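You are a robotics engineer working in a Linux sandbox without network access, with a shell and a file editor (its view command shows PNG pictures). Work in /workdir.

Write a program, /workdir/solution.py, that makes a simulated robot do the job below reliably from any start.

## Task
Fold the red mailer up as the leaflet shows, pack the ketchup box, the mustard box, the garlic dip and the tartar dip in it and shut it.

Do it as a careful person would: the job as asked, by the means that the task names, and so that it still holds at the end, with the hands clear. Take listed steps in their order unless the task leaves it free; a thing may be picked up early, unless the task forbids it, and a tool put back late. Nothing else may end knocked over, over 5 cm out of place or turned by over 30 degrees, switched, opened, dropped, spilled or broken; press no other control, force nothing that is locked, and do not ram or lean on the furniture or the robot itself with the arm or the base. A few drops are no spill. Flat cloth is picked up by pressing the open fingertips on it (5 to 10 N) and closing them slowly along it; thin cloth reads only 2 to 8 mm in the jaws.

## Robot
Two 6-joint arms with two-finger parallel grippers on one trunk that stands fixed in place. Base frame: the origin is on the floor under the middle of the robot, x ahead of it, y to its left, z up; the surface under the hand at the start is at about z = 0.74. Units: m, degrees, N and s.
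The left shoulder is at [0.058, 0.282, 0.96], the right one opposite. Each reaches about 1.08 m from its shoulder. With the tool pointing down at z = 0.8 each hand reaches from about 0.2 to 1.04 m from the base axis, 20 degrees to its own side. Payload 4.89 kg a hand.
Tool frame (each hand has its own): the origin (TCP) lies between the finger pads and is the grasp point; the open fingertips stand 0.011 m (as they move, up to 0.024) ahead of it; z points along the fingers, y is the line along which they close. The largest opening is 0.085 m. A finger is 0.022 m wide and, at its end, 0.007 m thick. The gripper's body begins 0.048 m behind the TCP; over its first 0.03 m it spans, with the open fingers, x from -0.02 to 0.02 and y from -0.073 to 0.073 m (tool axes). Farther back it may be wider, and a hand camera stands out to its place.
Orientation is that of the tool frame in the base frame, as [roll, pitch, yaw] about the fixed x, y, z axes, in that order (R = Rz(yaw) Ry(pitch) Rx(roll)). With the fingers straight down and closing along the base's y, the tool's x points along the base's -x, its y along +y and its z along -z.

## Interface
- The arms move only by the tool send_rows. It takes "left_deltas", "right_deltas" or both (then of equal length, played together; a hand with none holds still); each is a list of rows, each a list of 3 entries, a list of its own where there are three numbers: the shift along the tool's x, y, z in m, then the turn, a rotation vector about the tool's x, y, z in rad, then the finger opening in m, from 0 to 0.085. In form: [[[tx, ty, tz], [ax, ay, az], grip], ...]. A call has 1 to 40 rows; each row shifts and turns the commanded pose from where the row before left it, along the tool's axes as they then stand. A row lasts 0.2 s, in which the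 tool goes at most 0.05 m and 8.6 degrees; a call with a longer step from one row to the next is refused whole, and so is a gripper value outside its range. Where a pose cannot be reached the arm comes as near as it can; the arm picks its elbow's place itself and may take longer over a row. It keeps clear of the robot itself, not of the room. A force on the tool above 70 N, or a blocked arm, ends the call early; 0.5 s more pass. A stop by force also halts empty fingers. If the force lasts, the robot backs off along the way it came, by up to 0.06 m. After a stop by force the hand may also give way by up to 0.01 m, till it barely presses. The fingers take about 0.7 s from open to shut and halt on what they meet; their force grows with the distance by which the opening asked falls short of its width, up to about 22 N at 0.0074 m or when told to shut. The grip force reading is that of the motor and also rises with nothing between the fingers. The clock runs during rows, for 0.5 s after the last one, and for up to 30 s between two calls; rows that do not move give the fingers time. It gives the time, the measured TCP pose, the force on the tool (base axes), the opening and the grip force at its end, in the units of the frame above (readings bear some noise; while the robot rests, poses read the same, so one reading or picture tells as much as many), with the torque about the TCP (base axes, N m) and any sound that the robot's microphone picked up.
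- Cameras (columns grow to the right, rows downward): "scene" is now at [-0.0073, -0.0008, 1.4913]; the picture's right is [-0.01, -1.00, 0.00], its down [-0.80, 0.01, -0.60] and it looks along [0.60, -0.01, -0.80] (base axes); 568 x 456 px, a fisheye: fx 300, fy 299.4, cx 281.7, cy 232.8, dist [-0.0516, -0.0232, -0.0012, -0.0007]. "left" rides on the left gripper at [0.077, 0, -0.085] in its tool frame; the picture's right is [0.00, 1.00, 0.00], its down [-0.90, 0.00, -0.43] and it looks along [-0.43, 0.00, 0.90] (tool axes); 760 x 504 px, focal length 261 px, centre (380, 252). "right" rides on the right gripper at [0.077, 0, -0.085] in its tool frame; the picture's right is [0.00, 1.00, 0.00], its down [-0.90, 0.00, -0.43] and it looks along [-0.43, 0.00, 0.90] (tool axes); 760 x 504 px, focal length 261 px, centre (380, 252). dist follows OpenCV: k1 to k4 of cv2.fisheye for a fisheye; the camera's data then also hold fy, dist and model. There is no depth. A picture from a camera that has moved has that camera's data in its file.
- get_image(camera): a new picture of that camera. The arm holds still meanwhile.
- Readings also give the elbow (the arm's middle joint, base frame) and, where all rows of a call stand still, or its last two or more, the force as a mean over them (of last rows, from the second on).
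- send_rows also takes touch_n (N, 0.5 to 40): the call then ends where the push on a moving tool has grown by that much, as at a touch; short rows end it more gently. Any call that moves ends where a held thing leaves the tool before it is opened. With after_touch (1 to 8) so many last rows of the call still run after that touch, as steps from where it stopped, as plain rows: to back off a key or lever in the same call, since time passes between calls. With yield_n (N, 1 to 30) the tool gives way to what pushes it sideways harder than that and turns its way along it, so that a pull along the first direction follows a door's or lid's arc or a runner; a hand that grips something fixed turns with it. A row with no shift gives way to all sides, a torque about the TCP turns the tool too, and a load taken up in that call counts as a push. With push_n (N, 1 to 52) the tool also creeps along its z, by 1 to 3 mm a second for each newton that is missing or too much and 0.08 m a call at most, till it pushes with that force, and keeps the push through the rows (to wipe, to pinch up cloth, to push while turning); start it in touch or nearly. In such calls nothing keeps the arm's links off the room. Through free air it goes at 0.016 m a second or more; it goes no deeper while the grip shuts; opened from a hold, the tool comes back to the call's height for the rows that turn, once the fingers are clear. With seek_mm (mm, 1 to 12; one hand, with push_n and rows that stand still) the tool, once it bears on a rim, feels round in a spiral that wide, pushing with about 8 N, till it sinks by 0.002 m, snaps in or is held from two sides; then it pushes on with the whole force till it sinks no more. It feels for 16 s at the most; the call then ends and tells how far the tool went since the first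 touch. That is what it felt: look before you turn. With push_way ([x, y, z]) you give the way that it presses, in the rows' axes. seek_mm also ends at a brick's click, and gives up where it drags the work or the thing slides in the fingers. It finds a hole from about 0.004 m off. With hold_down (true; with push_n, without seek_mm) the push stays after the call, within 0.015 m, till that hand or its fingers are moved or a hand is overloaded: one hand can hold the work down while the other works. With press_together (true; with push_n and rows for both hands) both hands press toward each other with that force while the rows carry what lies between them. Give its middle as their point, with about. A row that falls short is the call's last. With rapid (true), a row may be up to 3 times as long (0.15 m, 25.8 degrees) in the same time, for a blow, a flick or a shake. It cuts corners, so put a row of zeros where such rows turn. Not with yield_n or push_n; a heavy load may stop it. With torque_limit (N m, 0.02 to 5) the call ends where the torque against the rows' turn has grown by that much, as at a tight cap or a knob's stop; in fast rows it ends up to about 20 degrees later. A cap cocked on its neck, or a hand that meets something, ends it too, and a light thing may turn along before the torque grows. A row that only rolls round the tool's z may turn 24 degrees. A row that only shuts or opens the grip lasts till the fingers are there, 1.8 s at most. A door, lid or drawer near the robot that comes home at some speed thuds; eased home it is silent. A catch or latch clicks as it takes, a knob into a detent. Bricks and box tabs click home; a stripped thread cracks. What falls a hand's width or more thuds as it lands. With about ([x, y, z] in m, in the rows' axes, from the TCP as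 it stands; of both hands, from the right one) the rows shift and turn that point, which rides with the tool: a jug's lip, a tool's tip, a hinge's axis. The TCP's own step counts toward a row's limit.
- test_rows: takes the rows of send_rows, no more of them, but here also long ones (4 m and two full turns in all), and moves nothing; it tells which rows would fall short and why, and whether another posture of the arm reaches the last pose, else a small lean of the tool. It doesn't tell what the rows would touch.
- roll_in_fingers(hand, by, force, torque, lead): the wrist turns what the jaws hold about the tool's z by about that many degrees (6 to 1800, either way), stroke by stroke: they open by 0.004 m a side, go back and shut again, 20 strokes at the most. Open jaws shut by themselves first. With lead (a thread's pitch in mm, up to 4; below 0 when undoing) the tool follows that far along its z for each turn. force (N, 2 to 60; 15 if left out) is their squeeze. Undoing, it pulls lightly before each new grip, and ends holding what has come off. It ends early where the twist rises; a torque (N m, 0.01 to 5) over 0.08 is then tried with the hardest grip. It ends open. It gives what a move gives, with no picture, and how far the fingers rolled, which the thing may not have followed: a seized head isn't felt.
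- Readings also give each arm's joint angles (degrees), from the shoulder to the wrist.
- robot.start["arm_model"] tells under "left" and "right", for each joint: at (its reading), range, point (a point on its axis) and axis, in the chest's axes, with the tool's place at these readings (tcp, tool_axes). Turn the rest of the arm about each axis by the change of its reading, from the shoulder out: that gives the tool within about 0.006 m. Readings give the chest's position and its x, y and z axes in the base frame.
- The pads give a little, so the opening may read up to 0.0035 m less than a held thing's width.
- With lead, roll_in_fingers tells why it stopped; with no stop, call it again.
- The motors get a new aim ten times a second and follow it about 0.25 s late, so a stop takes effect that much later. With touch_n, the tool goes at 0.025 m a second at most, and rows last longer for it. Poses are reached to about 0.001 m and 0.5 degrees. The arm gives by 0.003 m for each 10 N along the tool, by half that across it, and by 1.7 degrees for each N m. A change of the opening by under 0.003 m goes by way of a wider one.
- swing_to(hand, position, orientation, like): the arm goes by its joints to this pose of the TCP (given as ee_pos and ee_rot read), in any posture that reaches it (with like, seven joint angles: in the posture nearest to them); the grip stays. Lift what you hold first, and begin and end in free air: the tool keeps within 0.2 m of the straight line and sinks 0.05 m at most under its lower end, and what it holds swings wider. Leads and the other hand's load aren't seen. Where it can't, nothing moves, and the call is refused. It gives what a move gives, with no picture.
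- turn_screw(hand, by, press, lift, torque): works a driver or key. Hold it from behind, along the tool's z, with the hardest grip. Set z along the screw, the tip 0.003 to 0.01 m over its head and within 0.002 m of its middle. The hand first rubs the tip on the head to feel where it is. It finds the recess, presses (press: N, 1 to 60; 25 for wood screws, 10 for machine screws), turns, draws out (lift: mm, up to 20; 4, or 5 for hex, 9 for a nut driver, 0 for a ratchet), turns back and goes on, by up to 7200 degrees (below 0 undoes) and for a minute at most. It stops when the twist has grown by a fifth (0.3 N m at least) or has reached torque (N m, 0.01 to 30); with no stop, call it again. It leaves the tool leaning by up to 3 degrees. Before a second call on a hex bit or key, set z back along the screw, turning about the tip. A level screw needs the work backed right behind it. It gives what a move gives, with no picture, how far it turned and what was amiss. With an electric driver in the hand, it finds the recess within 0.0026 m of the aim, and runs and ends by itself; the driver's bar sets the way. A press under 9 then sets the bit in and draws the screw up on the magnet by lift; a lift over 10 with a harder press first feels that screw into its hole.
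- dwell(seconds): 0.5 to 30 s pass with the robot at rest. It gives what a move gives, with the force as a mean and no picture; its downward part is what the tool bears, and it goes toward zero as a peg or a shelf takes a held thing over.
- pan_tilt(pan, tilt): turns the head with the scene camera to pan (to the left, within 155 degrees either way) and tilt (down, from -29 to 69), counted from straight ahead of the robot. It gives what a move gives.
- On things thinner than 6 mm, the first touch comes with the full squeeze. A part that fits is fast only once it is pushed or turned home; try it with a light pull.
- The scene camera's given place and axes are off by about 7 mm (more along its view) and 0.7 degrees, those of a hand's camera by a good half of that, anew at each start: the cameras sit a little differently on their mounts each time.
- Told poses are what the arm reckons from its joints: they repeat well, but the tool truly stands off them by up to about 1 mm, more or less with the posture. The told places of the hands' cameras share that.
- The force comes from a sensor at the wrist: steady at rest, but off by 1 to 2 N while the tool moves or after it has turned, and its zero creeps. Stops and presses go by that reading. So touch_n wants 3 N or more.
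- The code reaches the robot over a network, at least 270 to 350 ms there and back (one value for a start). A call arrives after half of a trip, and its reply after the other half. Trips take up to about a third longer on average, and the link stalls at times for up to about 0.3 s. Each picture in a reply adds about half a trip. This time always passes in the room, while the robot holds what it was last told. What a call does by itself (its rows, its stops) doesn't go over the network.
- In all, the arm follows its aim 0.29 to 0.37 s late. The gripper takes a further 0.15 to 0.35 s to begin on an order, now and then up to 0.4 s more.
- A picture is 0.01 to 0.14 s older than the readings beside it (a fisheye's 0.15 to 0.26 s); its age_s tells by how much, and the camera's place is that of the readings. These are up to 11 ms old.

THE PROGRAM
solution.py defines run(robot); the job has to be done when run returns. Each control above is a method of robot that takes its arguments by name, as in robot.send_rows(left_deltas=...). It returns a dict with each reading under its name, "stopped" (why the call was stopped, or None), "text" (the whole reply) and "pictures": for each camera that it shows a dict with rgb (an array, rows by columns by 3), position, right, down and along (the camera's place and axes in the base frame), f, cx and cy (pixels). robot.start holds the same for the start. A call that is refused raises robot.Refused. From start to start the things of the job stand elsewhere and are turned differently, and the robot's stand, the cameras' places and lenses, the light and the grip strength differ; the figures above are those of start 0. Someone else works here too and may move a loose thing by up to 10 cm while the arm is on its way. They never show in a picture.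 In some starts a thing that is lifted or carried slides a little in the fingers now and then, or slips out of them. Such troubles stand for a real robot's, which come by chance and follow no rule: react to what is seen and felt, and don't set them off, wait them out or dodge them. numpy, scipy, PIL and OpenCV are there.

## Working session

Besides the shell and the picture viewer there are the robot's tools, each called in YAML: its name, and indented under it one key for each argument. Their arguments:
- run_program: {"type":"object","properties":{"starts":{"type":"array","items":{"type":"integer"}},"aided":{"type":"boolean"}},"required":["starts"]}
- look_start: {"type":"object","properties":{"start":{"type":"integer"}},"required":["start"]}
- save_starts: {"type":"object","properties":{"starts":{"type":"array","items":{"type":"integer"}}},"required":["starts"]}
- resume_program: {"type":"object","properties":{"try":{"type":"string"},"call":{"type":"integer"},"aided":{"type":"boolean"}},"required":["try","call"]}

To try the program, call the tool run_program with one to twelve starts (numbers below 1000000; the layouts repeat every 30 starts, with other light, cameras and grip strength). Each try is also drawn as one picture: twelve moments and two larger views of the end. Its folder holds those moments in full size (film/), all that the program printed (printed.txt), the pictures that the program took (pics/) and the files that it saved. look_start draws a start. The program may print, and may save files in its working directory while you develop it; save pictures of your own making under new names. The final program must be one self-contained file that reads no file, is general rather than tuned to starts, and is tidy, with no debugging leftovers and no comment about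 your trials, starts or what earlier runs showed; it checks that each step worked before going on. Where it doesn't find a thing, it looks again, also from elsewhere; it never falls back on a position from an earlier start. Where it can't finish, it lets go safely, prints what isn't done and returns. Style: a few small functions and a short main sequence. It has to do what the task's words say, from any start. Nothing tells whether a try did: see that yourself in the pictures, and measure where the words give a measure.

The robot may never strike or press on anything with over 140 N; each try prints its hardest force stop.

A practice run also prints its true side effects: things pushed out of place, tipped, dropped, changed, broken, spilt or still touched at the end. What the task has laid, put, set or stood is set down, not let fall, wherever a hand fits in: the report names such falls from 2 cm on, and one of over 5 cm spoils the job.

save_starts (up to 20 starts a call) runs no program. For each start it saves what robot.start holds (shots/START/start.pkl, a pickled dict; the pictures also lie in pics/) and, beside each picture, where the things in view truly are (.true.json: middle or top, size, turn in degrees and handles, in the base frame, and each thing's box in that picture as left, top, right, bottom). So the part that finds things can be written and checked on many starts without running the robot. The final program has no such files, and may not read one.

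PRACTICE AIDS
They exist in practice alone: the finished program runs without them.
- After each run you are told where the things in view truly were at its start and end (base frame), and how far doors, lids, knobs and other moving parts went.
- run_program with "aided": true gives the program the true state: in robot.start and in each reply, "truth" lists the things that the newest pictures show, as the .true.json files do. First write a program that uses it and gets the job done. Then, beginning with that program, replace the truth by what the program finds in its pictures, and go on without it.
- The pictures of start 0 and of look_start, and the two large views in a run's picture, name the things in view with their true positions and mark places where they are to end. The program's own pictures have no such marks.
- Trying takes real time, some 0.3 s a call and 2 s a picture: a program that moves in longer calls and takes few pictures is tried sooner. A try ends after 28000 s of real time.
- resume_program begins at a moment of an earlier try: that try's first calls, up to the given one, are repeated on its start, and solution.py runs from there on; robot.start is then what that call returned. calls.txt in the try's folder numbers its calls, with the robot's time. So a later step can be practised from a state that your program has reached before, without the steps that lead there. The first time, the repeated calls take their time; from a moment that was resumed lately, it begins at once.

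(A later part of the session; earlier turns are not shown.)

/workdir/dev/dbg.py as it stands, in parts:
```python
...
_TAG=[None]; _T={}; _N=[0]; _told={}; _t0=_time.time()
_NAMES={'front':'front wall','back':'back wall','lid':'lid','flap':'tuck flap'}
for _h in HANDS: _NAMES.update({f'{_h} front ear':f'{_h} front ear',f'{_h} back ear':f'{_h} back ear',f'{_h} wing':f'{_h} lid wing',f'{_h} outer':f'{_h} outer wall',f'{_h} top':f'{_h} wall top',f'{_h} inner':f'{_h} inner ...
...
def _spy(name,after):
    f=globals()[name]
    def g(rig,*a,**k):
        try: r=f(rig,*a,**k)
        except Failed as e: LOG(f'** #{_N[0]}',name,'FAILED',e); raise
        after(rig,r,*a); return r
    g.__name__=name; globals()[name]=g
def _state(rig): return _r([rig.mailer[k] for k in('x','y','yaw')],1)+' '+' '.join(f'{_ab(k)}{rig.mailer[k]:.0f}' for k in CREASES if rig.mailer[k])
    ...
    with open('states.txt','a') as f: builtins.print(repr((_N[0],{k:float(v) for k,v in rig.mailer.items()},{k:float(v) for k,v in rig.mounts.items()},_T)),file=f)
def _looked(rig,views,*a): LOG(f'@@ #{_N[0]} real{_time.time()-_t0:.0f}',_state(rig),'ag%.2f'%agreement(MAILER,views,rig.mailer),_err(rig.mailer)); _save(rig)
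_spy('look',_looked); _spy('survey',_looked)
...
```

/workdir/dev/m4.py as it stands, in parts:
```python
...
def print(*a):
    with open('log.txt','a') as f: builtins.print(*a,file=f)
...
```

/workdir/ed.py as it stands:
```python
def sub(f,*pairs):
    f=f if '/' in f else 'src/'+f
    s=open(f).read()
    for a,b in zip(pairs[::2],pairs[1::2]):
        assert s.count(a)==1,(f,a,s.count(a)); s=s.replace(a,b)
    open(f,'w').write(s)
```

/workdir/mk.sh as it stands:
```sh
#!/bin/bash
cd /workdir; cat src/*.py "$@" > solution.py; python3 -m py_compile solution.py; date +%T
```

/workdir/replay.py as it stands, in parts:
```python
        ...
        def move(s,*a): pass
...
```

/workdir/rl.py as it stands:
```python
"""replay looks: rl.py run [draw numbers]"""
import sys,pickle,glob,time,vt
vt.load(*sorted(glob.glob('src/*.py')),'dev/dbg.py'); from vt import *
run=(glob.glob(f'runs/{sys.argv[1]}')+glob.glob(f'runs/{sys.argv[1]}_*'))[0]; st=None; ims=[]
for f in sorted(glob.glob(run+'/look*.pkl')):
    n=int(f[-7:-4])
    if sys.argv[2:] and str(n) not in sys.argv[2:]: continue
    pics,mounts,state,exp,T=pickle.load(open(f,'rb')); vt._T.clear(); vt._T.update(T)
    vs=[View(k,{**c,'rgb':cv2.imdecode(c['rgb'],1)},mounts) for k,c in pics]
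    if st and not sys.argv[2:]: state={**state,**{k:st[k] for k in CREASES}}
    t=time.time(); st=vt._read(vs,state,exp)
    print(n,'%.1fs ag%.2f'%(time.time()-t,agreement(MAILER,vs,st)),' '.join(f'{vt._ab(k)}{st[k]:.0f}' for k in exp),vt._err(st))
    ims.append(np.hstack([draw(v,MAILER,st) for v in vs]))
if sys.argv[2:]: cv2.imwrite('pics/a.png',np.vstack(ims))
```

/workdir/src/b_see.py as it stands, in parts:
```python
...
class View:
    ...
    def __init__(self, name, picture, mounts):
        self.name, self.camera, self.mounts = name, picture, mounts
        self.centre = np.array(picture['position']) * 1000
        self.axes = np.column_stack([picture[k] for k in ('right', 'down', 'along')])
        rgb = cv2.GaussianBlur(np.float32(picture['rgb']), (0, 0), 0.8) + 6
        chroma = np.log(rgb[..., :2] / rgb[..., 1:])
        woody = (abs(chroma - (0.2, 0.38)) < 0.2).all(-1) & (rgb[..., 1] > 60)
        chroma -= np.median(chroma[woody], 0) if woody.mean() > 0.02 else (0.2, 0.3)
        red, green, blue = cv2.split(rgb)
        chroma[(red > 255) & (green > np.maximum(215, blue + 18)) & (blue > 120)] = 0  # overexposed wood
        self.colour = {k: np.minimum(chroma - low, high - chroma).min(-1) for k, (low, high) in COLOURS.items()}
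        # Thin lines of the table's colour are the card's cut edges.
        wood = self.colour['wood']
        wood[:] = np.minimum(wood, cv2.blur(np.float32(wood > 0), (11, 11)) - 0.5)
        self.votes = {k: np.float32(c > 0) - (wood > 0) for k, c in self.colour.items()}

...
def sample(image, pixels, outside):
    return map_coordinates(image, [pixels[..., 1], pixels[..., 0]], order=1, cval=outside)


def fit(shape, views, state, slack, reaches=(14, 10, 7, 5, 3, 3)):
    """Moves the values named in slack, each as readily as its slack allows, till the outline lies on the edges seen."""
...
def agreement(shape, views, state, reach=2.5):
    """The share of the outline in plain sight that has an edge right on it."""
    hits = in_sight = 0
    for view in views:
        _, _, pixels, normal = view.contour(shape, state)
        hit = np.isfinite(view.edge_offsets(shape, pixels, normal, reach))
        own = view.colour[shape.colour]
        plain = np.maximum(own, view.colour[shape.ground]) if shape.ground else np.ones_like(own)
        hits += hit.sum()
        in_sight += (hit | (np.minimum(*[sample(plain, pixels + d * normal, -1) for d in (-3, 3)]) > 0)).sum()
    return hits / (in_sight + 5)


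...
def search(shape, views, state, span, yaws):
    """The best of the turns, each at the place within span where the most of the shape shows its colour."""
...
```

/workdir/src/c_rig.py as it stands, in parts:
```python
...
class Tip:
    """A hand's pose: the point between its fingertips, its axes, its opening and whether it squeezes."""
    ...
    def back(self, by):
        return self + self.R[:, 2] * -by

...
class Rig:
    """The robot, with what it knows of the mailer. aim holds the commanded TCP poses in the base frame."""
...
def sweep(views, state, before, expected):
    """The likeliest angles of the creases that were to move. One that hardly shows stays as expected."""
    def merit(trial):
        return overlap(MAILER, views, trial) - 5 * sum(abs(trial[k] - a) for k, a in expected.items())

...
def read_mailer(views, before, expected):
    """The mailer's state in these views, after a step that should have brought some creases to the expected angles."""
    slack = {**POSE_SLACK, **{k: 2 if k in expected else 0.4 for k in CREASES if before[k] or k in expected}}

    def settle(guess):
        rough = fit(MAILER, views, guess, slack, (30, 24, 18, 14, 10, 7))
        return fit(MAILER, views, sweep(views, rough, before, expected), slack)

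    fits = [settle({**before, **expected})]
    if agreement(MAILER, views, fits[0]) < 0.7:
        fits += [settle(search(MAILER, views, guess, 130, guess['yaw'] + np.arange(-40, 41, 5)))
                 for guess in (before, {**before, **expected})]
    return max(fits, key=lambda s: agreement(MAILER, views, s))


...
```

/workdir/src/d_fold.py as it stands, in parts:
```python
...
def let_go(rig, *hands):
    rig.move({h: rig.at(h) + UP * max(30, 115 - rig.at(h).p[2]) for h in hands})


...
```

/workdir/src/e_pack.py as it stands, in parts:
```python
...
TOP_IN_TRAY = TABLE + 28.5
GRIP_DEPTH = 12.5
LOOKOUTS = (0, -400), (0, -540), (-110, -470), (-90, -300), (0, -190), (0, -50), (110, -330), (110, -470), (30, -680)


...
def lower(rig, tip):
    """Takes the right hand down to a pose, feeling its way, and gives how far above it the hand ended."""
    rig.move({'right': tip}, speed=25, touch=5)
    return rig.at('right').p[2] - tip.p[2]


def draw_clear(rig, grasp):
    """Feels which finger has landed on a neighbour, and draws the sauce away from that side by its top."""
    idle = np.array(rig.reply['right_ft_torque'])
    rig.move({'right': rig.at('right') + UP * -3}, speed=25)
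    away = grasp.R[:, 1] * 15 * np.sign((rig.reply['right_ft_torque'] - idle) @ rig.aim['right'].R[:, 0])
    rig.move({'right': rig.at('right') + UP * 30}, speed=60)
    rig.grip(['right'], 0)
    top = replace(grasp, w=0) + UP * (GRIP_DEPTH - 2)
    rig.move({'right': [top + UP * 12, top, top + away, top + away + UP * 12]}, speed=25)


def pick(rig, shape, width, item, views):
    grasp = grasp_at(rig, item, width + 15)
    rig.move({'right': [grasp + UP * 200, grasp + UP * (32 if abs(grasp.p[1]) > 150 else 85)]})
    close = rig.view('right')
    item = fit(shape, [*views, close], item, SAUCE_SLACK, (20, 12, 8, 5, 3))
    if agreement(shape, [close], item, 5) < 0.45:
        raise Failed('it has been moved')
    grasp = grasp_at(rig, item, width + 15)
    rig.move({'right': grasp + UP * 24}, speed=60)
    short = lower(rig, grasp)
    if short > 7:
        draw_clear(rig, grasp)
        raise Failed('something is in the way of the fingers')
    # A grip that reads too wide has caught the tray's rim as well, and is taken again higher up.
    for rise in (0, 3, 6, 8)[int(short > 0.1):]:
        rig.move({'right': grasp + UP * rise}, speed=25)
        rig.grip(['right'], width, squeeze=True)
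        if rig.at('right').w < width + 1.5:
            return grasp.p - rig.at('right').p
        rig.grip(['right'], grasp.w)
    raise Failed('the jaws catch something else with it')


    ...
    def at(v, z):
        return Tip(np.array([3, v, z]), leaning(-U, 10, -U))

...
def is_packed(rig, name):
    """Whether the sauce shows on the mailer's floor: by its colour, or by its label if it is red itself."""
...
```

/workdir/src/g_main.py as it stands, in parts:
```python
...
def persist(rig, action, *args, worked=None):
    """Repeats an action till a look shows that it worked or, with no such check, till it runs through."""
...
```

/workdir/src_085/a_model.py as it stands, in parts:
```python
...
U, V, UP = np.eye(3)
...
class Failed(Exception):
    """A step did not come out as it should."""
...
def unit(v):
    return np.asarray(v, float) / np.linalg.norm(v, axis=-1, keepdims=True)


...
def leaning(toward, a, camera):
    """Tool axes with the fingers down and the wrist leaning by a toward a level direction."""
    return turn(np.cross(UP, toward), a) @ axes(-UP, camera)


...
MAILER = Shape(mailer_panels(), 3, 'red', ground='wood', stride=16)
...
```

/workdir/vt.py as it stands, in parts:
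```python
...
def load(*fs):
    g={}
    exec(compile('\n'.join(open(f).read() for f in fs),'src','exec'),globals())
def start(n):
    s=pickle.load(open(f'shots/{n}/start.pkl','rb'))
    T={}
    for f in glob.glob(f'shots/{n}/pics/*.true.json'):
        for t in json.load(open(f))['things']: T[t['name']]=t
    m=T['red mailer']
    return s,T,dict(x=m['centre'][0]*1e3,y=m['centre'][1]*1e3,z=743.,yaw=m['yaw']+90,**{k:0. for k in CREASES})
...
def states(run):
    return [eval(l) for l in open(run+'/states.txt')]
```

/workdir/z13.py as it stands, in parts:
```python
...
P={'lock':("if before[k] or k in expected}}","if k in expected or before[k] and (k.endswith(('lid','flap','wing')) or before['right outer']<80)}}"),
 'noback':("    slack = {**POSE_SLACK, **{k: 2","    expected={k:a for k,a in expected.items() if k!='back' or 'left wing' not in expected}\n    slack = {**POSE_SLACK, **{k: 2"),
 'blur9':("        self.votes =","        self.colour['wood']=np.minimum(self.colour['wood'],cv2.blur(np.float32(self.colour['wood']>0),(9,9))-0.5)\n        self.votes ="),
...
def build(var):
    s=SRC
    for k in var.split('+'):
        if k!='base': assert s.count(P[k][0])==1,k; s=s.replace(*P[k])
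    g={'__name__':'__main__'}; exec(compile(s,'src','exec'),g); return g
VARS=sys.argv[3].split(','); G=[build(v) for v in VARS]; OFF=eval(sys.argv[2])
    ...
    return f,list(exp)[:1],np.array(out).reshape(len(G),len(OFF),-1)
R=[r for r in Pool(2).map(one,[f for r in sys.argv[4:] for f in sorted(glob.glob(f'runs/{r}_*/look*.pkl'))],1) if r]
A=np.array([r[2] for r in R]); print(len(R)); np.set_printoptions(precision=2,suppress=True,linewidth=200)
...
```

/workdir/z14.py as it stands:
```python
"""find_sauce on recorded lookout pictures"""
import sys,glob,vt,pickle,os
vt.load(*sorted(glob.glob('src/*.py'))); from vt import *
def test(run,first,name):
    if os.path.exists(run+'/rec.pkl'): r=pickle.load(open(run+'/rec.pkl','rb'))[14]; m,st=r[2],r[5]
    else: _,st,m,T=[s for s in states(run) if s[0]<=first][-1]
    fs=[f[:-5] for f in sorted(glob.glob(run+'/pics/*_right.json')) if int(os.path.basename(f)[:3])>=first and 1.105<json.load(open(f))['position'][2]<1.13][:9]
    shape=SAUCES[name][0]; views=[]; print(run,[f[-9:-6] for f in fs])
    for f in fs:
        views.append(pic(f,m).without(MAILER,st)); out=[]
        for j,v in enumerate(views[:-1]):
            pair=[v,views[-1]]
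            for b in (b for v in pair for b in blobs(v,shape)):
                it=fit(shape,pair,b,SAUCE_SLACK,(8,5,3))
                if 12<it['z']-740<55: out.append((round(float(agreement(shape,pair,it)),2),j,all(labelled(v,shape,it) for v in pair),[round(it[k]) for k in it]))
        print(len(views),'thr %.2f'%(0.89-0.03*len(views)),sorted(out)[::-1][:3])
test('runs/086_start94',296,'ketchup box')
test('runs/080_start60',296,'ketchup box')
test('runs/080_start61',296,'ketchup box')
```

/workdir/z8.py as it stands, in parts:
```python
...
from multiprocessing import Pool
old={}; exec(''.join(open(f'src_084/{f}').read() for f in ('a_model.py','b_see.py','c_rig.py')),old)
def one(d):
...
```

```bash
cd /workdir && PYTHONPATH=. python3 - <<'E'
from ed import sub
sub('b_see.py','''    """The share of the outline in plain sight that has an edge right on it."""''','''    """The share of the outline in plain sight that has an edge right on it. Blanked parts count half."""''')
sub('b_see.py',"""    return hits / (in_sight + 5)""","""        in_sight -= np.isnan(sample(own, pixels, 0)).sum() / 2
    return hits / (in_sight + 5)""")
sub('e_pack.py','''def draw_clear(rig, grasp):
    """Feels which finger has landed on a neighbour, and draws the sauce away from that side by its top."""
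''','''def drag(rig, top, by):
    """Slides a sauce along with shut fingertips pressed on its top."""
    rig.move({'right': top + UP * 12}, speed=60)
    lower(rig, top + UP * -16)
    pressed = rig.at('right') + UP * -2
    rig.move({'right': [pressed, pressed + by, pressed + by + UP * 12]}, speed=25)


def draw_off_wall(rig, grasp):
    """Draws a sauce that lies beside the mailer away from it, to where the open hand has room."""
    top = Tip(grasp.p + (10, 3, GRIP_DEPTH + 4), leaning(unit((-1, -2, 0)), 25, -U))
    rig.move({'right': [top.back(200), top.back(40)]})
    drag(rig, top, V * (CLEAR_OF_WALL - 20 - grasp.p[1]))
    let_go(rig, 'right')


def draw_off_neighbour(rig, grasp):
    """Feels which finger has landed on a neighbour, and draws the sauce away from that side."""
''')
sub('e_pack.py',"""    top = replace(grasp, w=0) + UP * (GRIP_DEPTH - 2)
    rig.move({'right': [top + UP * 12, top, top + away, top + away + UP * 12]}, speed=25)
""","""    drag(rig, replace(grasp, w=0) + UP * GRIP_DEPTH, away)
""")
sub('e_pack.py',"""        draw_clear(rig, grasp)
""","""        draw_off_neighbour(rig, grasp)
""")
sub('e_pack.py',"""GRIP_DEPTH = 12.5
""","""GRIP_DEPTH = 12.5
CLEAR_OF_WALL = -180
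""")
sub('e_pack.py',"""    rig.move({'right': [grasp + UP * 200, grasp + UP * (32 if abs(grasp.p[1]) > 150 else 85)]})
""","""    if CLEAR_OF_WALL < grasp.p[1] < -110:
        draw_off_wall(rig, grasp)
        raise Failed('it lies against the mailer')
    rig.move({'right': [grasp + UP * 200, grasp + UP * (32 if abs(grasp.p[1]) > 150 else 85)]})
""")
E
python3 z14.py | cut -c1-120 | head -10; cat /tmp/z13.out; sed -n 250,254p runs/086_start94/calls.txt; grep -n "@@" runs/080_start69/log.txt | tail -4 | cut -c1-50;  grep -n "@@" runs/080_start61/log.txt | tail -4 | cut -c1-50
```

```text
runs/086_start94 ['297', '299', '301', '303', '305', '307', '309', '312', '314']
1 thr 0.86 []
2 thr 0.83 [(0.69, 0, True, [465, 87, 762, 181]), (0.49, 0, False, [713, -92, 787, 66]), (0.35, 0, True, [465, 67, 762, 
3 thr 0.80 [(0.7, 0, True, [465, 86, 764, 181]), (0.7, 0, True, [465, 86, 764, 181]), (0.69, 0, False, [706, -107, 788, 
4 thr 0.77 [(0.72, 0, True, [466, 88, 761, 181]), (0.72, 0, True, [465, 88, 761, 181]), (0.71, 2, True, [465, 88, 762, 1
5 thr 0.74 [(0.74, 3, True, [466, 87, 763, 181]), (0.74, 3, True, [466, 87, 763, 181]), (0.73, 0, True, [466, 86, 763, 1
6 thr 0.71 [(0.72, 4, True, [466, 87, 762, 181]), (0.72, 4, True, [466, 87, 762, 181]), (0.71, 3, True, [466, 87, 763, 1
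7 thr 0.68 [(0.71, 4, True, [466, 87, 763, 181]), (0.71, 4, True, [466, 87, 763, 181]), (0.7, 3, True, [466, 88, 761, 18
8 thr 0.65 [(0.69, 4, True, [466, 86, 762, 181]), (0.68, 3, True, [466, 88, 761, 181]), (0.66, 5, True, [466, 87, 762, 1
9 thr 0.62 [(0.76, 4, False, [466, 86, 762, 181]), (0.74, 3, False, [466, 88, 761, 181]), (0.72, 5, False, [467, 87, 762
250 529.5 s send_rows
251 529.9 s get_image
252 530.5 s get_image
253 533.4 s send_rows
254 533.8 s get_image
245:@@ #278 real1084 [508.4,225.1,2.2] FW85 BW85 L
269:@@ #303 real1156 [508.4,225.2,2.1] FW85 BW85 L
282:@@ #319 real1193 [508.4,225.2,2.2] FW85 BW85 L
294:@@ #333 real1223 [508.5,225.1,2.2] FW85 BW85 L
206:@@ #231 real1036 [471.5,306.6,2.5] FW84 BW85 L
226:@@ #254 real1091 [471.4,307.7,2.5] FW85 BW85 L
242:@@ #277 real1159 [471.4,307.6,2.5] FW85 BW85 L
258:@@ #300 real1227 [471.4,307.5,2.5] FW85 BW85 L
```

```bash
cd /workdir && cat > rs2.py <<'E'
"""rs2.py "[(run, call or rec index, code),...]" : one resume program for several tries, chosen by the robot's time"""
import sys,subprocess,pickle,os
S=[]
for run,call,idx,code in eval(sys.argv[1]):
    if idx is None: n,m,mo,T=[s for s in map(eval,open(f'runs/{run}/states.txt')) if s[0]<=call][-1]
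    else: r=pickle.load(open(f'runs/{run}/rec.pkl','rb'))[idx]; m,mo=r[5],r[2]
    t=[float(l.split()[1]) for l in open(f'runs/{run}/calls.txt') if l.split()[0]==str(call)][0]
    S.append((t,call,{k:float(v) for k,v in m.items()},{k:float(v) for k,v in mo.items()},code))
open('dev/r.py','w').write(f'''
def run(robot):
    t,n,m,mo,code=min({S!r},key=lambda s:abs(s[0]-robot.start['time_s']))
    rig=Rig(robot); _N[0]=n; rig.mailer=m; rig.mounts.update(mo)
    try:
        exec(code,{{**globals(),'rig':rig}})
        print('done')
    except Failed as e: print('failed',e)
def PACK(rig,name): persist(rig,pack,name,worked=lambda:is_packed(rig,name))
''')
subprocess.run(['./mk.sh','dev/dbg.py','dev/r.py'])
E
python3 rs2.py "[('086_start94',252,13,'PACK(rig,\"ketchup box\")'),('080_start69',303,None,'PACK(rig,\"garlic dip\")')]"; cat /tmp/z13.out
```

```text
08:07:26
```

resume_program:
  try: "086_start94"
  call: 252
  aided: true

```text
start 94: the program ran to its end; ended at 607 s after 49 calls; force stops 0; side effects: none; picture: runs/087_start94/film.png
truly, at the start (base frame, m): red mailer middle [0.42, 0.186, 0.741], turned -114.0 degrees; ketchup box middle [0.316, -0.241, 0.758], turned 121.0 degrees; red mailer inside top [0.424, 0.184, 0.743], turned -114.0 degrees; mustard box middle [0.394, -0.205, 0.758], turned 121.0 degrees; garlic dip middle [0.385, -0.357, 0.758], turned 31.0 degrees; tartar dip middle [0.456, -0.313, 0.758], turned 31.0 degrees; red mailer lid middle [0.604, 0.105, 0.741], turned to 0.0 degrees (shut 90.0, open 0.0); red mailer back wall middle [0.513, 0.145, 0.741], turned to -0.0 degrees (shut 90.0, open 0.0); red mailer right lid wing middle [0.555, -0.008, 0.741], turned to 0.0 degrees (shut 90.0, open 0.0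); red mailer right back ear middle [0.457, 0.022, 0.741], turned to 0.0 degrees (shut 90.0, open 0.0); red mailer tuck flap middle [0.692, 0.066, 0.741], turned to -0.0 degrees (shut 90.0, open 0.0); red mailer left lid wing middle [0.654, 0.217, 0.741], turned to 0.0 degrees (shut 90.0, open 0.0); red mailer left back ear middle [0.566, 0.269, 0.741], turned to 0.0 degrees (shut 90.0, open 0.0); mailer leaflet middle [0.764, -0.241, 0.873], turned -91.0 degrees; red mailer right outer wall middle [0.363, 0.055, 0.741], turned to 0.0 degrees (shut 90.0, open 0.0); red mailer right wall top middle [0.348, 0.02, 0.741], turned to 0.0 degrees (shut 90.0, open 0.0)
truly, at the end (base frame, m): red mailer middle [0.463, 0.224, 0.741], turned -89.0 degrees; ketchup box middle [0.466, 0.192, 0.753], turned -179.0 degrees; red mailer inside top [0.467, 0.224, 0.743], turned -89.0 degrees; mustard box middle [0.394, -0.205, 0.758], turned 121.0 degrees; garlic dip middle [0.385, -0.357, 0.758], turned 31.0 degrees; tartar dip middle [0.456, -0.313, 0.758], turned 31.0 degrees; red mailer right wall top middle [0.465, 0.119, 0.811], turned to 85.9 degrees (shut 90.0, open 0.0); red mailer left wall top middle [0.462, 0.329, 0.811], turned to 85.2 degrees (shut 90.0, open 0.0); red mailer right lid wing middle [0.565, 0.102, 0.871], turned to 0.1 degrees (shut 90.0, open 0.0); red mailer left lid wing middle [0.562, 0.348, 0.87], turned to 0.1 degrees (shut 90.0, open 0.0); red mailer right front ear middle [0.426, 0.118, 0.777], turned to 89.5 degrees (shut 90.0, open 0.0); red mailer left front ear middle [0.423, 0.328, 0.777], turned to 89.5 degrees (shut 90.0, open 0.0); red mailer right outer wall middle [0.465, 0.115, 0.776], turned to 89.6 degrees (shut 90.0, open 0.0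); red mailer left outer wall middle [0.462, 0.332, 0.776], turned to 89.6 degrees (shut 90.0, open 0.0); red mailer right inner wall middle [0.465, 0.122, 0.777], turned to 93.5 degrees (shut 90.0, open 0.0); red mailer left inner wall middle [0.462, 0.325, 0.777], turned to 94.2 degrees (shut 90.0, open 0.0)
truly, parts that move: red mailer lid turns from 90 (shut) to 0 (open) degrees: 0 at the start, -38.1 to 44.6 on the way, -18.6 at the end; red mailer back wall turns from 90 (shut) to 0 (open) degrees: -0 at the start, -0 to 149.1 on the way, 84.5 at the end; red mailer right lid wing turns from 90 (shut) to 0 (open) degrees: 0 at the start, 0 to 0.2 on the way, 0.1 at the end; red mailer right back ear turns from 90 (shut) to 0 (open) degrees: 0 at the start, -25.2 to 156.6 on the way, 89.5 at the end; red mailer tuck flap turns from 90 (shut) to 0 (open) degrees: -0 at the start, -0 to 94.6 on the way, 37.4 at the end; red mailer left lid wing turns from 90 (shut) to 0 (open) degrees: 0 at the start, 0 to 0.1 on the way, 0.1 at the end; red mailer left back ear turns from 90 (shut) to 0 (open) degrees: 0 at the start, -31 to 160.4 on the way, 89.5 at the end; red mailer right outer wall turns from 90 (shut) to 0 (open) degrees: 0 at the start, -0.1 to 91.5 on the way, 89.6 at the end
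done
```

```bash
cd /workdir; cat /tmp/z13.out; cut -c1-190 runs/087*/log.txt
```

```text
311
base                 0 rms [1.25 1.28 4.09 1.39] max [ 6.12  2.8  35.21  4.22] ag 0.9 0.58 x>5: 2
blur11               0 rms [1.23 1.28 4.32 1.37] max [ 6.14  2.81 35.21  4.25] ag 0.9 0.67 x>5: 1
open5                0 rms [1.21 1.28 3.83 1.36] max [ 6.16  2.81 35.21  4.23] ag 0.91 0.6 x>5: 1
#253 533s find_sauce |r[0,-400,280] w85 F[3,0,3] BW=84 FW=85 L=-18 LBE=90 LFE=90 LIW=94 LOW=90 LWT=85 M=[463,224,741,1,0] RFE=90 RIW=94 ROW=90 RWT=86 TF=37 gar=[385,-357,758,31,0] ket=[465,8
#255 536s find_sauce |r[0,-540,280] w85 F[3,0,3] 
#257 538s find_sauce |r[-110,-470,279] w85 F[3,-1,3] 
#259 541s find_sauce |r[-90,-300,280] w85 F[3,0,3] 
#261 544s find_sauce |r[0,-189,280] w85 F[3,-1,2] 
#263 547s find_sauce |r[0,-49,280] w85 F[3,0,2] 
   found [464,86,768,181] ag0.73 err[-0.8,-0.2,8.5,-0.3]
#266 551s draw_off_wall |r[0,-152,69] w0 F[2,-1,4] RBE=90
#267 553s drag |r[8,-137,44] w0 F[2,-1,4] 
#268 555s lower |r[8,-137,24] w0 F[0,0,0] TOUCH 
#269 559s drag |r[8,-198,34] w0 F[0,0,-1] ket=[466,26,750,179,0]
#270 561s let_go |r[8,-198,116] w0 F[0,0,0] 
** #270 pack FAILED it lies against the mailer
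#271 562s recover |l[-65,170,200] w0 F[0,0,0] 
#272 563s recover |r[8,-198,115] w0 F[0,0,0] 
#273 565s recover |r[-1,-216,160] w0 F[0,0,0] 
#274 566s let_go |r[-1,-217,190] w0 F[0,0,0] 
#275 567s is_packed |l[-65,170,200] w0 F[0,0,0] |r[-2,-216,190] w0 F[0,0,-1] 
#276 569s look |l[-65,169,200] w0 F[0,0,0] |r[-65,-170,201] w0 F[0,0,-2] 
@@ #278 real1327 [464.6,225.6,0.9] FW85 BW85 L-19 TF38 LFE84 LBE85 LOW89 LWT87 LIW93 RFE84 RBE84 ROW89 RWT90 RIW96 ag0.88 err[1.6,1.6,-0.1] LFE-5 LBE-5 RFE-6 RBE-5 RWT+4 RIW+3
packed False ketchup box
#279 573s find_sauce |r[0,-401,281] w85 F[0,0,-2] 
#281 576s find_sauce |r[0,-541,282] w85 F[1,1,-2] 
   found [465,22,768,179] ag0.91 err[-0.8,-4.2,8.5,0.5]
#284 580s pick |r[-2,-204,49] w65 F[1,0,-1] 
#286 582s pick |r[0,-199,33] w65 F[1,1,-1] 
#287 584s lower |r[0,-199,9] w65 F[0,0,0] 
#288 586s pick |r[0,-199,9] w65 F[0,0,0] 
#289 588s pick |r[1,-199,6]z6.1 w50 F[0,0,0] 
#290 591s pack |r[2,-34,104] w50 F[0,0,-1] ket=[465,192,848,-179,0]
   confirm ag0.84 [0.1,0.1,-0.1]
   slippage [-0.6,0.0,3.2] -> [-0.6,0.0,3.2]
#293 594s set_down |r[4,-34,38] w50 F[0,0,-1] ket=[467,192,783,-179,0]
#294 597s lower |r[3,-34,9] w50 F[0,0,1] TOUCH ket=[466,192,753,-179,0]
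#295 598s set_down |r[3,-34,10] w50 F[0,0,-1] 
#296 600s set_down |r[3,-34,12] w57 F[0,0,0] 
#297 602s set_down |r[3,-34,121] w57 F[0,0,0] 
#298 604s is_packed |l[-65,170,200] w0 F[0,0,0] |r[4,-34,117] w0 F[0,0,0] 
#299 606s look |l[-65,170,200] w0 F[0,0,0] |r[-65,-170,200] w0 F[0,0,0] 
@@ #301 real1407 [464.5,225.5,0.9] FW85 BW85 L-19 TF38 LFE84 LBE85 LOW90 LWT87 LIW93 RFE84 RBE84 ROW89 RWT90 RIW96 ag0.94 err[1.5,1.5,-0.1] LFE-5 LBE-5 RFE-6 RBE-5 RWT+4 RIW+3
packed True ketchup box
```

```bash
cd /workdir; python3 - <<'E'
import pickle,numpy as np
R=pickle.load(open('/tmp/z13.pkl','rb'))
for f,k,a in R:
    if abs(a[:,0,2]).max()>9 or abs(a[:,0,0]).max()>4 or a[:,0,4].min()<0.72: print(f[5:],k,a[:,0,0].round(1),a[:,0,2].round(0),a[:,0,4].round(2))
E
```

```text
084_start57/look113.pkl ['right front ear'] [1.5 1.5 1.7] [ 2.  2. -0.] [0.74 0.77 0.71]
084_start58/look109.pkl ['front'] [1.4 1.3 1.4] [ 7. 19.  4.] [0.84 0.84 0.84]
084_start59/look089.pkl ['front'] [0.2 0.3 0.3] [18. 19. 10.] [0.87 0.88 0.87]
084_start59/look103.pkl ['left front ear'] [-6.1 -6.1 -6.2] [7. 7. 7.] [0.74 0.74 0.74]
084_start68/look141.pkl ['left outer'] [1.3 1.3 0.8] [3. 3. 3.] [0.71 0.75 0.74]
084_start70/look089.pkl ['front'] [2.3 2.  2.2] [ 9. 17.  9.] [0.89 0.92 0.93]
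084_start70/look166.pkl ['left outer'] [1.6 1.6 1.7] [9. 9. 9.] [0.95 0.96 0.96]
084_start76/look115.pkl ['right front ear'] [1.5 1.6 1.5] [2. 2. 2.] [0.69 0.7  0.71]
084_start76/look130.pkl ['left inner'] [2.  2.1 2. ] [2. 2. 2.] [0.7  0.71 0.72]
084_start76/look142.pkl ['left outer'] [1.8 1.8 1.8] [1. 2. 2.] [0.7  0.71 0.7 ]
078_start38/look111.pkl ['right front ear'] [2.  2.  1.9] [7. 2. 2.] [0.73 0.67 0.69]
078_start38/look126.pkl ['left inner'] [2.8 2.7 2.7] [2. 1. 1.] [0.73 0.7  0.71]
078_start38/look138.pkl ['left outer'] [5.1 2.6 2.3] [2. 2. 3.] [0.79 0.71 0.66]
078_start38/look209.pkl ['right outer'] [2.1 2.1 2.2] [9. 9. 1.] [0.91 0.93 0.92]
078_start43/look131.pkl ['right front ear'] [-0.2 -0.  -0. ] [-1. -1.  2.] [0.7  0.74 0.72]
078_start43/look179.pkl ['left outer'] [-0.3 -0.3 -0.2] [9. 9. 1.] [0.88 0.89 0.89]
078_start50/look058.pkl ['back'] [1.8 1.7 1.8] [-14.  -7.  -7.] [0.92 0.93 0.93]
078_start52/look113.pkl ['right front ear'] [0.4 0.7 0.5] [-1.  8.  1.] [0.67 0.72 0.62]
078_start52/look129.pkl ['left inner'] [-0.4  0.2 -0.4] [3. 3. 3.] [0.67 0.7  0.69]
078_start52/look141.pkl ['left outer'] [0.  3.9 0. ] [3. 2. 3.] [0.58 0.7  0.6 ]
078_start54/look112.pkl ['right front ear'] [ 0.1  0.2 -0.1] [ 1.  1. -1.] [0.71 0.69 0.75]
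078_start54/look127.pkl ['left inner'] [0.7 0.8 0.6] [2. 2. 2.] [0.7  0.73 0.73]
078_start54/look139.pkl ['left outer'] [0.9 0.9 0.7] [2. 2. 2.] [0.71 0.74 0.71]
078_start56/look089.pkl ['front'] [1.3 1.4 1.4] [12. 12. 12.] [0.92 0.92 0.93]
078_start56/look103.pkl ['left front ear'] [2.4 2.4 2.4] [19. 19. 19.] [0.94 0.94 0.96]
078_start56/look185.pkl ['left outer'] [1.5 1.5 1.5] [35. 35. 35.] [0.94 0.95 0.95]
```

```bash
cd /workdir && python3 rl.py 084_start59 89 103
```

```text
89 0.4s ag0.88 FW94 LFE-6 RFE-1 err[0.3,-0.0,-0.3] FW+19 L+3
103 0.4s ag0.74 LFE84 LBE92 FW77 BW72 err[-6.1,-0.3,-0.4] FW+7 BW-4 L+4 LBE+6 RFE+3
```

View /workdir/pics/a.png

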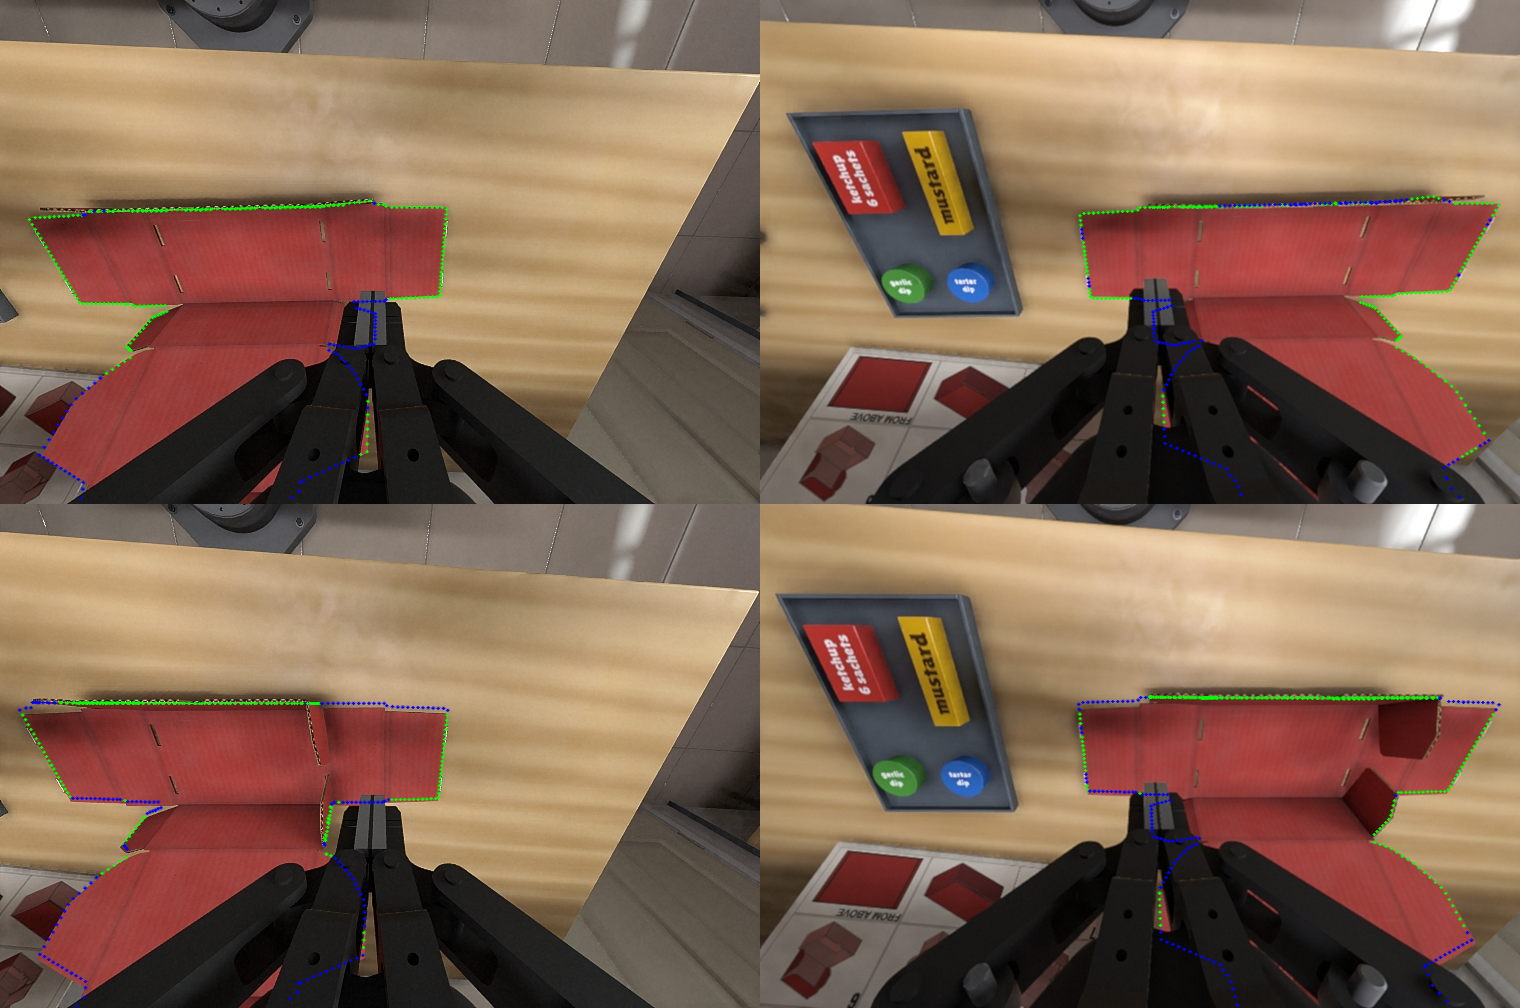

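```bash
cd /workdir && cat > z15.py <<'E'
"""chains of recorded looks under source variants: z15.py variants runs"""
import sys,glob,pickle,numpy as np,cv2
from multiprocessing import Pool
cv2.setNumThreads(1)
SRC='\n'.join(open(f).read() for f in sorted(glob.glob('src/*.py'))+['dev/dbg.py'])
W="wood[:] = np.minimum(wood, cv2.blur(np.float32(wood > 0), (11, 11)) - 0.5)"
P={'old':(W,'pass'),'open5':(W,"wood[:]=cv2.morphologyEx(wood,cv2.MORPH_OPEN,np.ones((5,5)))"),
 'two':("fits = [settle({**before, **expected})]\n    if agreement(MAILER, views, fits[0]) < 0.7:",
   "fits = [settle({**before, **expected}), fit(MAILER, views, sweep(views, before, before, expected), slack, (7,5,3,3))]\n    if max(agreement(MAILER, views, f) for f in fits) < 0.7:"),
 'two14':("fits = [settle({**before, **expected})]\n    if agreement(MAILER, views, fits[0]) < 0.7:",
   "fits = [settle({**before, **expected}), fit(MAILER, views, sweep(views, before, before, expected), slack)]\n    if max(agreement(MAILER, views, f) for f in fits) < 0.7:"),
}
def build(var):
    s=SRC
    for k in var.split('+'):
        if k!='base': assert s.count(P[k][0])==1,k; s=s.replace(*P[k])
    g={'__name__':'__main__'}; exec(compile(s,'src','exec'),g); return g
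VARS=sys.argv[1].split(','); G=[build(v) for v in VARS]
def one(d):
    res=[]; last=[None]*len(G)
    for f in sorted(glob.glob(d+'/look*.pkl')):
        pics,mounts,state,exp,T=pickle.load(open(f,'rb'))
        if not exp: continue
        m=T['red mailer']; out=[]
        for i,g in enumerate(G):
            vs=[g['View'](k,{**c,'rgb':cv2.imdecode(c['rgb'],1)},mounts) for k,c in pics]
            s0=dict(last[i] or state)
            if 'left wing' in exp: s0.update({k:state[k] for k in('x','y','yaw')})
            st=g['_read'](vs,s0,exp); N=g['_NAMES']; ag=g['agreement'](g['MAILER'],vs,st)
            if ag>0.6: last[i]=st
            ce=[st[k]-T[N[k]]['now'] for k in exp if N[k] in T and not k.endswith(('top','ear','front'))]
            out.append([st['x']-m['centre'][0]*1e3,st['y']-m['centre'][1]*1e3,max(ce,key=abs,default=0),st['front']-T['front wall']['now'],ag])
        res.append((f,list(exp)[0],np.array(out)))
    return res
R=sum(Pool(2).map(one,[d for r in sys.argv[2:] for d in sorted(glob.glob(f'runs/{r}_*'))],1),[])
A=np.array([r[2] for r in R]); print(len(R)); np.set_printoptions(precision=2,suppress=True,linewidth=200)
for i,v in enumerate(VARS):
    a=A[:,i]; print(f'{v:14s}','rms',np.sqrt((a[:,:4]**2).mean(0)),'max',abs(a[:,:4]).max(0),'ag',a[:,4].mean().round(3),a[:,4].min().round(2))
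for f,k,a in R:
    if abs(a[:,2]).max()>11 or abs(a[:,0]).max()>3.5 or a[:,4].min()<0.66: print(f[5:-4],k,a[:,0].round(1),a[:,2].round(0),a[:,3].round(0),a[:,4].round(2))
E
export OMP_NUM_THREADS=1; python3 z15.py old,base,two,two+open5 084 078 > /tmp/z15.out 2>&1; cat /tmp/z15.out
```

```text
Still running in the background as job /tmp/bash_jobs.1000/c3bbf834dd36 (pid 14895).
```

```bash
cat /tmp/z15.out
```

```text
378
old            rms [1.22 1.29 3.01 4.17] max [ 6.12  2.8  35.21 19.08] ag 0.91 0.58
base           rms [1.21 1.29 2.93 3.51] max [ 6.19  2.82 35.21 19.24] ag 0.915 0.68
two            rms [1.17 1.28 2.94 5.66] max [ 3.94  2.81 35.21 19.22] ag 0.919 0.68
two+open5      rms [1.15 1.29 2.94 4.03] max [ 4.25  2.81 35.15 19.07] ag 0.923 0.65
084_start59/look103 left front ear [-6.1 -6.2 -0.2 -0.2] [-4. -4. -0. -0.] [7. 7. 2. 2.] [0.74 0.74 0.9  0.91]
078_start38/look138 left outer [5.1 3.3 3.9 4.2] [2. 2. 2. 2.] [7. 2. 1. 1.] [0.79 0.73 0.77 0.79]
078_start50/look058 back [1.8 1.7 1.7 1.8] [-14.  -7.  -7.  -7.] [0. 0. 0. 0.] [0.92 0.93 0.93 0.93]
078_start52/look141 left outer [ 0.   3.7  3.7 -0.1] [3. 2. 2. 3.] [-1.  2.  2. -2.] [0.58 0.71 0.71 0.65]
078_start56/look185 left outer [1.5 1.5 1.5 1.5] [35. 35. 35. 35.] [3. 3. 3. 3.] [0.94 0.95 0.95 0.94]
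```

```bash
cd /workdir && grep -B6 -A3 "@@ #185" runs/078_start56/log.txt | cut -c1-220; python3 rl.py 078_start38 138; 
```

```text
** #178 roll_side FAILED the move keeps stopping
#179 395s recover |l[3,101,43] w76 F[-6,7,22] BW=71 LBE=143 LIW=60 LWT=35
#180 397s recover |l[-15,102,81] w82 F[0,2,1] BW=68 LBE=104 LFE=89 LIW=52 LOW=87 LWT=38
#181 398s let_go |l[-14,101,112] w81 F[0,1,0] LBE=86 LFE=82 LIW=38 LOW=56 LWT=32
#182 400s recover |r[-2,-229,199] w44 F[1,3,-2] 
#183 404s look |l[-65,170,197] w81 F[1,1,0] |r[-66,-170,200] w44 F[-1,0,-1] 
@@ #185 real766 [485.5,272.8,1.9] FW79 BW68 L-19 TF38 LFE84 LBE89 LOW59 LWT-3 LIW73 RFE84 RBE78 ag0.94 err[1.5,0.8,-0.1] FW+3 LBE+3 LOW+3 LWT-36 LIW+35 RBE+3
#186 409s steady_end_walls |r[-1,-110,82] w85 F[1,4,-1] 
   confirm ag0.96 [-0.1,-0.1,0.1]
#188 413s steady_end_walls |r[-1,-109,60] w32 F[0,3,4] BW=86 FW=87 RBE=74
138 2.9s ag0.71 LOW39 LIW41 err[2.6,-1.8,0.4] FW+7 RFE+3
```

View /workdir/pics/a.png

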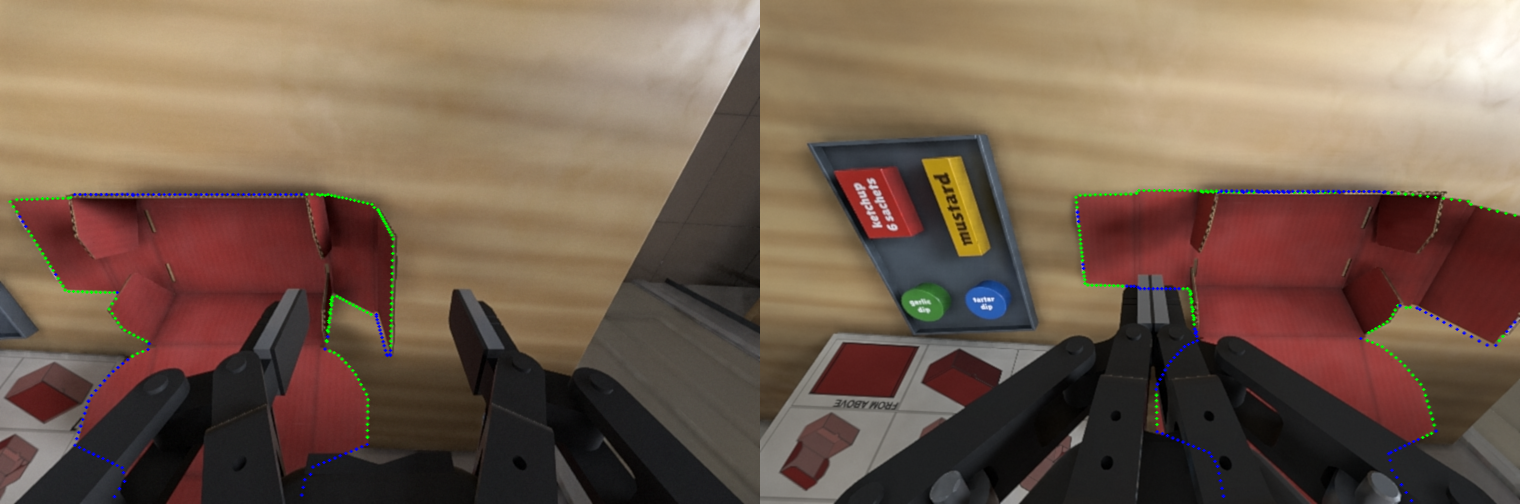

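```bash
cd /workdir && PYTHONPATH=. python3 - <<'E'
from ed import sub
sub('c_rig.py',"""    fits = [settle({**before, **expected})]
    if agreement(MAILER, views, fits[0]) < 0.7:
        fits += [settle(search(MAILER, views, guess, 130, guess['yaw'] + np.arange(-40, 41, 5)))
                 for guess in (before, {**before, **expected})]
    return max(fits, key=lambda s: agreement(MAILER, views, s))
""","""    def merit(state):
        return agreement(MAILER, views, state)

    best = settle({**before, **expected})
    if merit(best) < 0.8:
        in_place = fit(MAILER, views, sweep(views, before, before, expected), slack, (7, 5, 3, 3))
        best = max(best, in_place, key=merit)
    if merit(best) < 0.7:
        elsewhere = [settle(search(MAILER, views, guess, 130, guess['yaw'] + np.arange(-40, 41, 5)))
                     for guess in (before, {**before, **expected})]
        best = max(best, *elsewhere, key=merit)
    return best
""")
E
python3 replay.py 086_start97 | tail -4; cat dev/t6.py
```

```text
377 pack ag0.93 True [(458.9), (281.8), (3.1)] {'back': 85, 'lid': -19}
398 fold_wings ag0.96 True [(594.9), (285.8), (-0.9)] {'lid': 50, 'back': 86, 'left wing': 88, 'right wing': 88}
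411 tuck_flap ag0.96 True [(599.9), (287.6), (-2.7)] {'lid': 80, 'flap': 90, 'back': 84}
418 press_lid ag0.96 True [(600.0), (287.9), (-2.8)] {'lid': 95, 'flap': 85, 'back': 84}
def _drag(rig,name,to):
    rig.move({'right':Tip(np.array([0,-470,280.]),DOWN,0)}); rig.view('right')
    t=_T[name]; c=np.array(t['centre'])*1e3
    top=grasp_at(rig,dict(x=c[0],y=c[1],z=t['foot_top_z'][1]*1e3,yaw=t['yaw'],lean=6),0)+UP*(GRIP_DEPTH-1)
    way=rig.frame()[0].T@(to(c)-c)*(1,1,0)
    rig.move({'right':[top+UP*100,top+UP*10]}); rig.move({'right':[top,top+way,top+way+UP*10]},speed=25); rig.move({'right':top+way+UP*150})
def _C(n): return np.array(_T[n]['centre'])*1e3
def _beside(n,d):
    def f(c):
        s=turn(UP,_T[n]['yaw'])@V; e=(c-_C(n))@s
        return c-s*(e-np.sign(e)*d)
    return f
def take(rig,name):
    shape,width,place=SAUCES[name]
    item,views=find_sauce(rig,shape); item=choose_grasp(rig,shape,item,views[0]); pick(rig,shape,width,item,views)
    print('picked',name,round(rig.at('right').w,1)); rig.grip(['right'],width+7); let_go(rig,'right')
_spy('take',lambda *a:None)
def run(robot):
    rig=Rig(robot); rig.move({h: rig.at(h) + UP * max(0, 300 - rig.at(h).p[2]) for h in HANDS}); persist(rig,lay_out)
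    for name,to in (('ketchup box',_beside('mustard box',42)),('mustard box',_beside('ketchup box',45)),
                    ('garlic dip',lambda c:_C('tartar dip')+unit(c-_C('tartar dip'))*54)):
        try: _drag(rig,name,to); persist(rig,take,name)
        except Failed as e: print('FAILED',name,e); recover(rig)
```

```bash
cd /workdir && ./mk.sh dev/dbg.py dev/t6.py
```

```text
08:47:56
```

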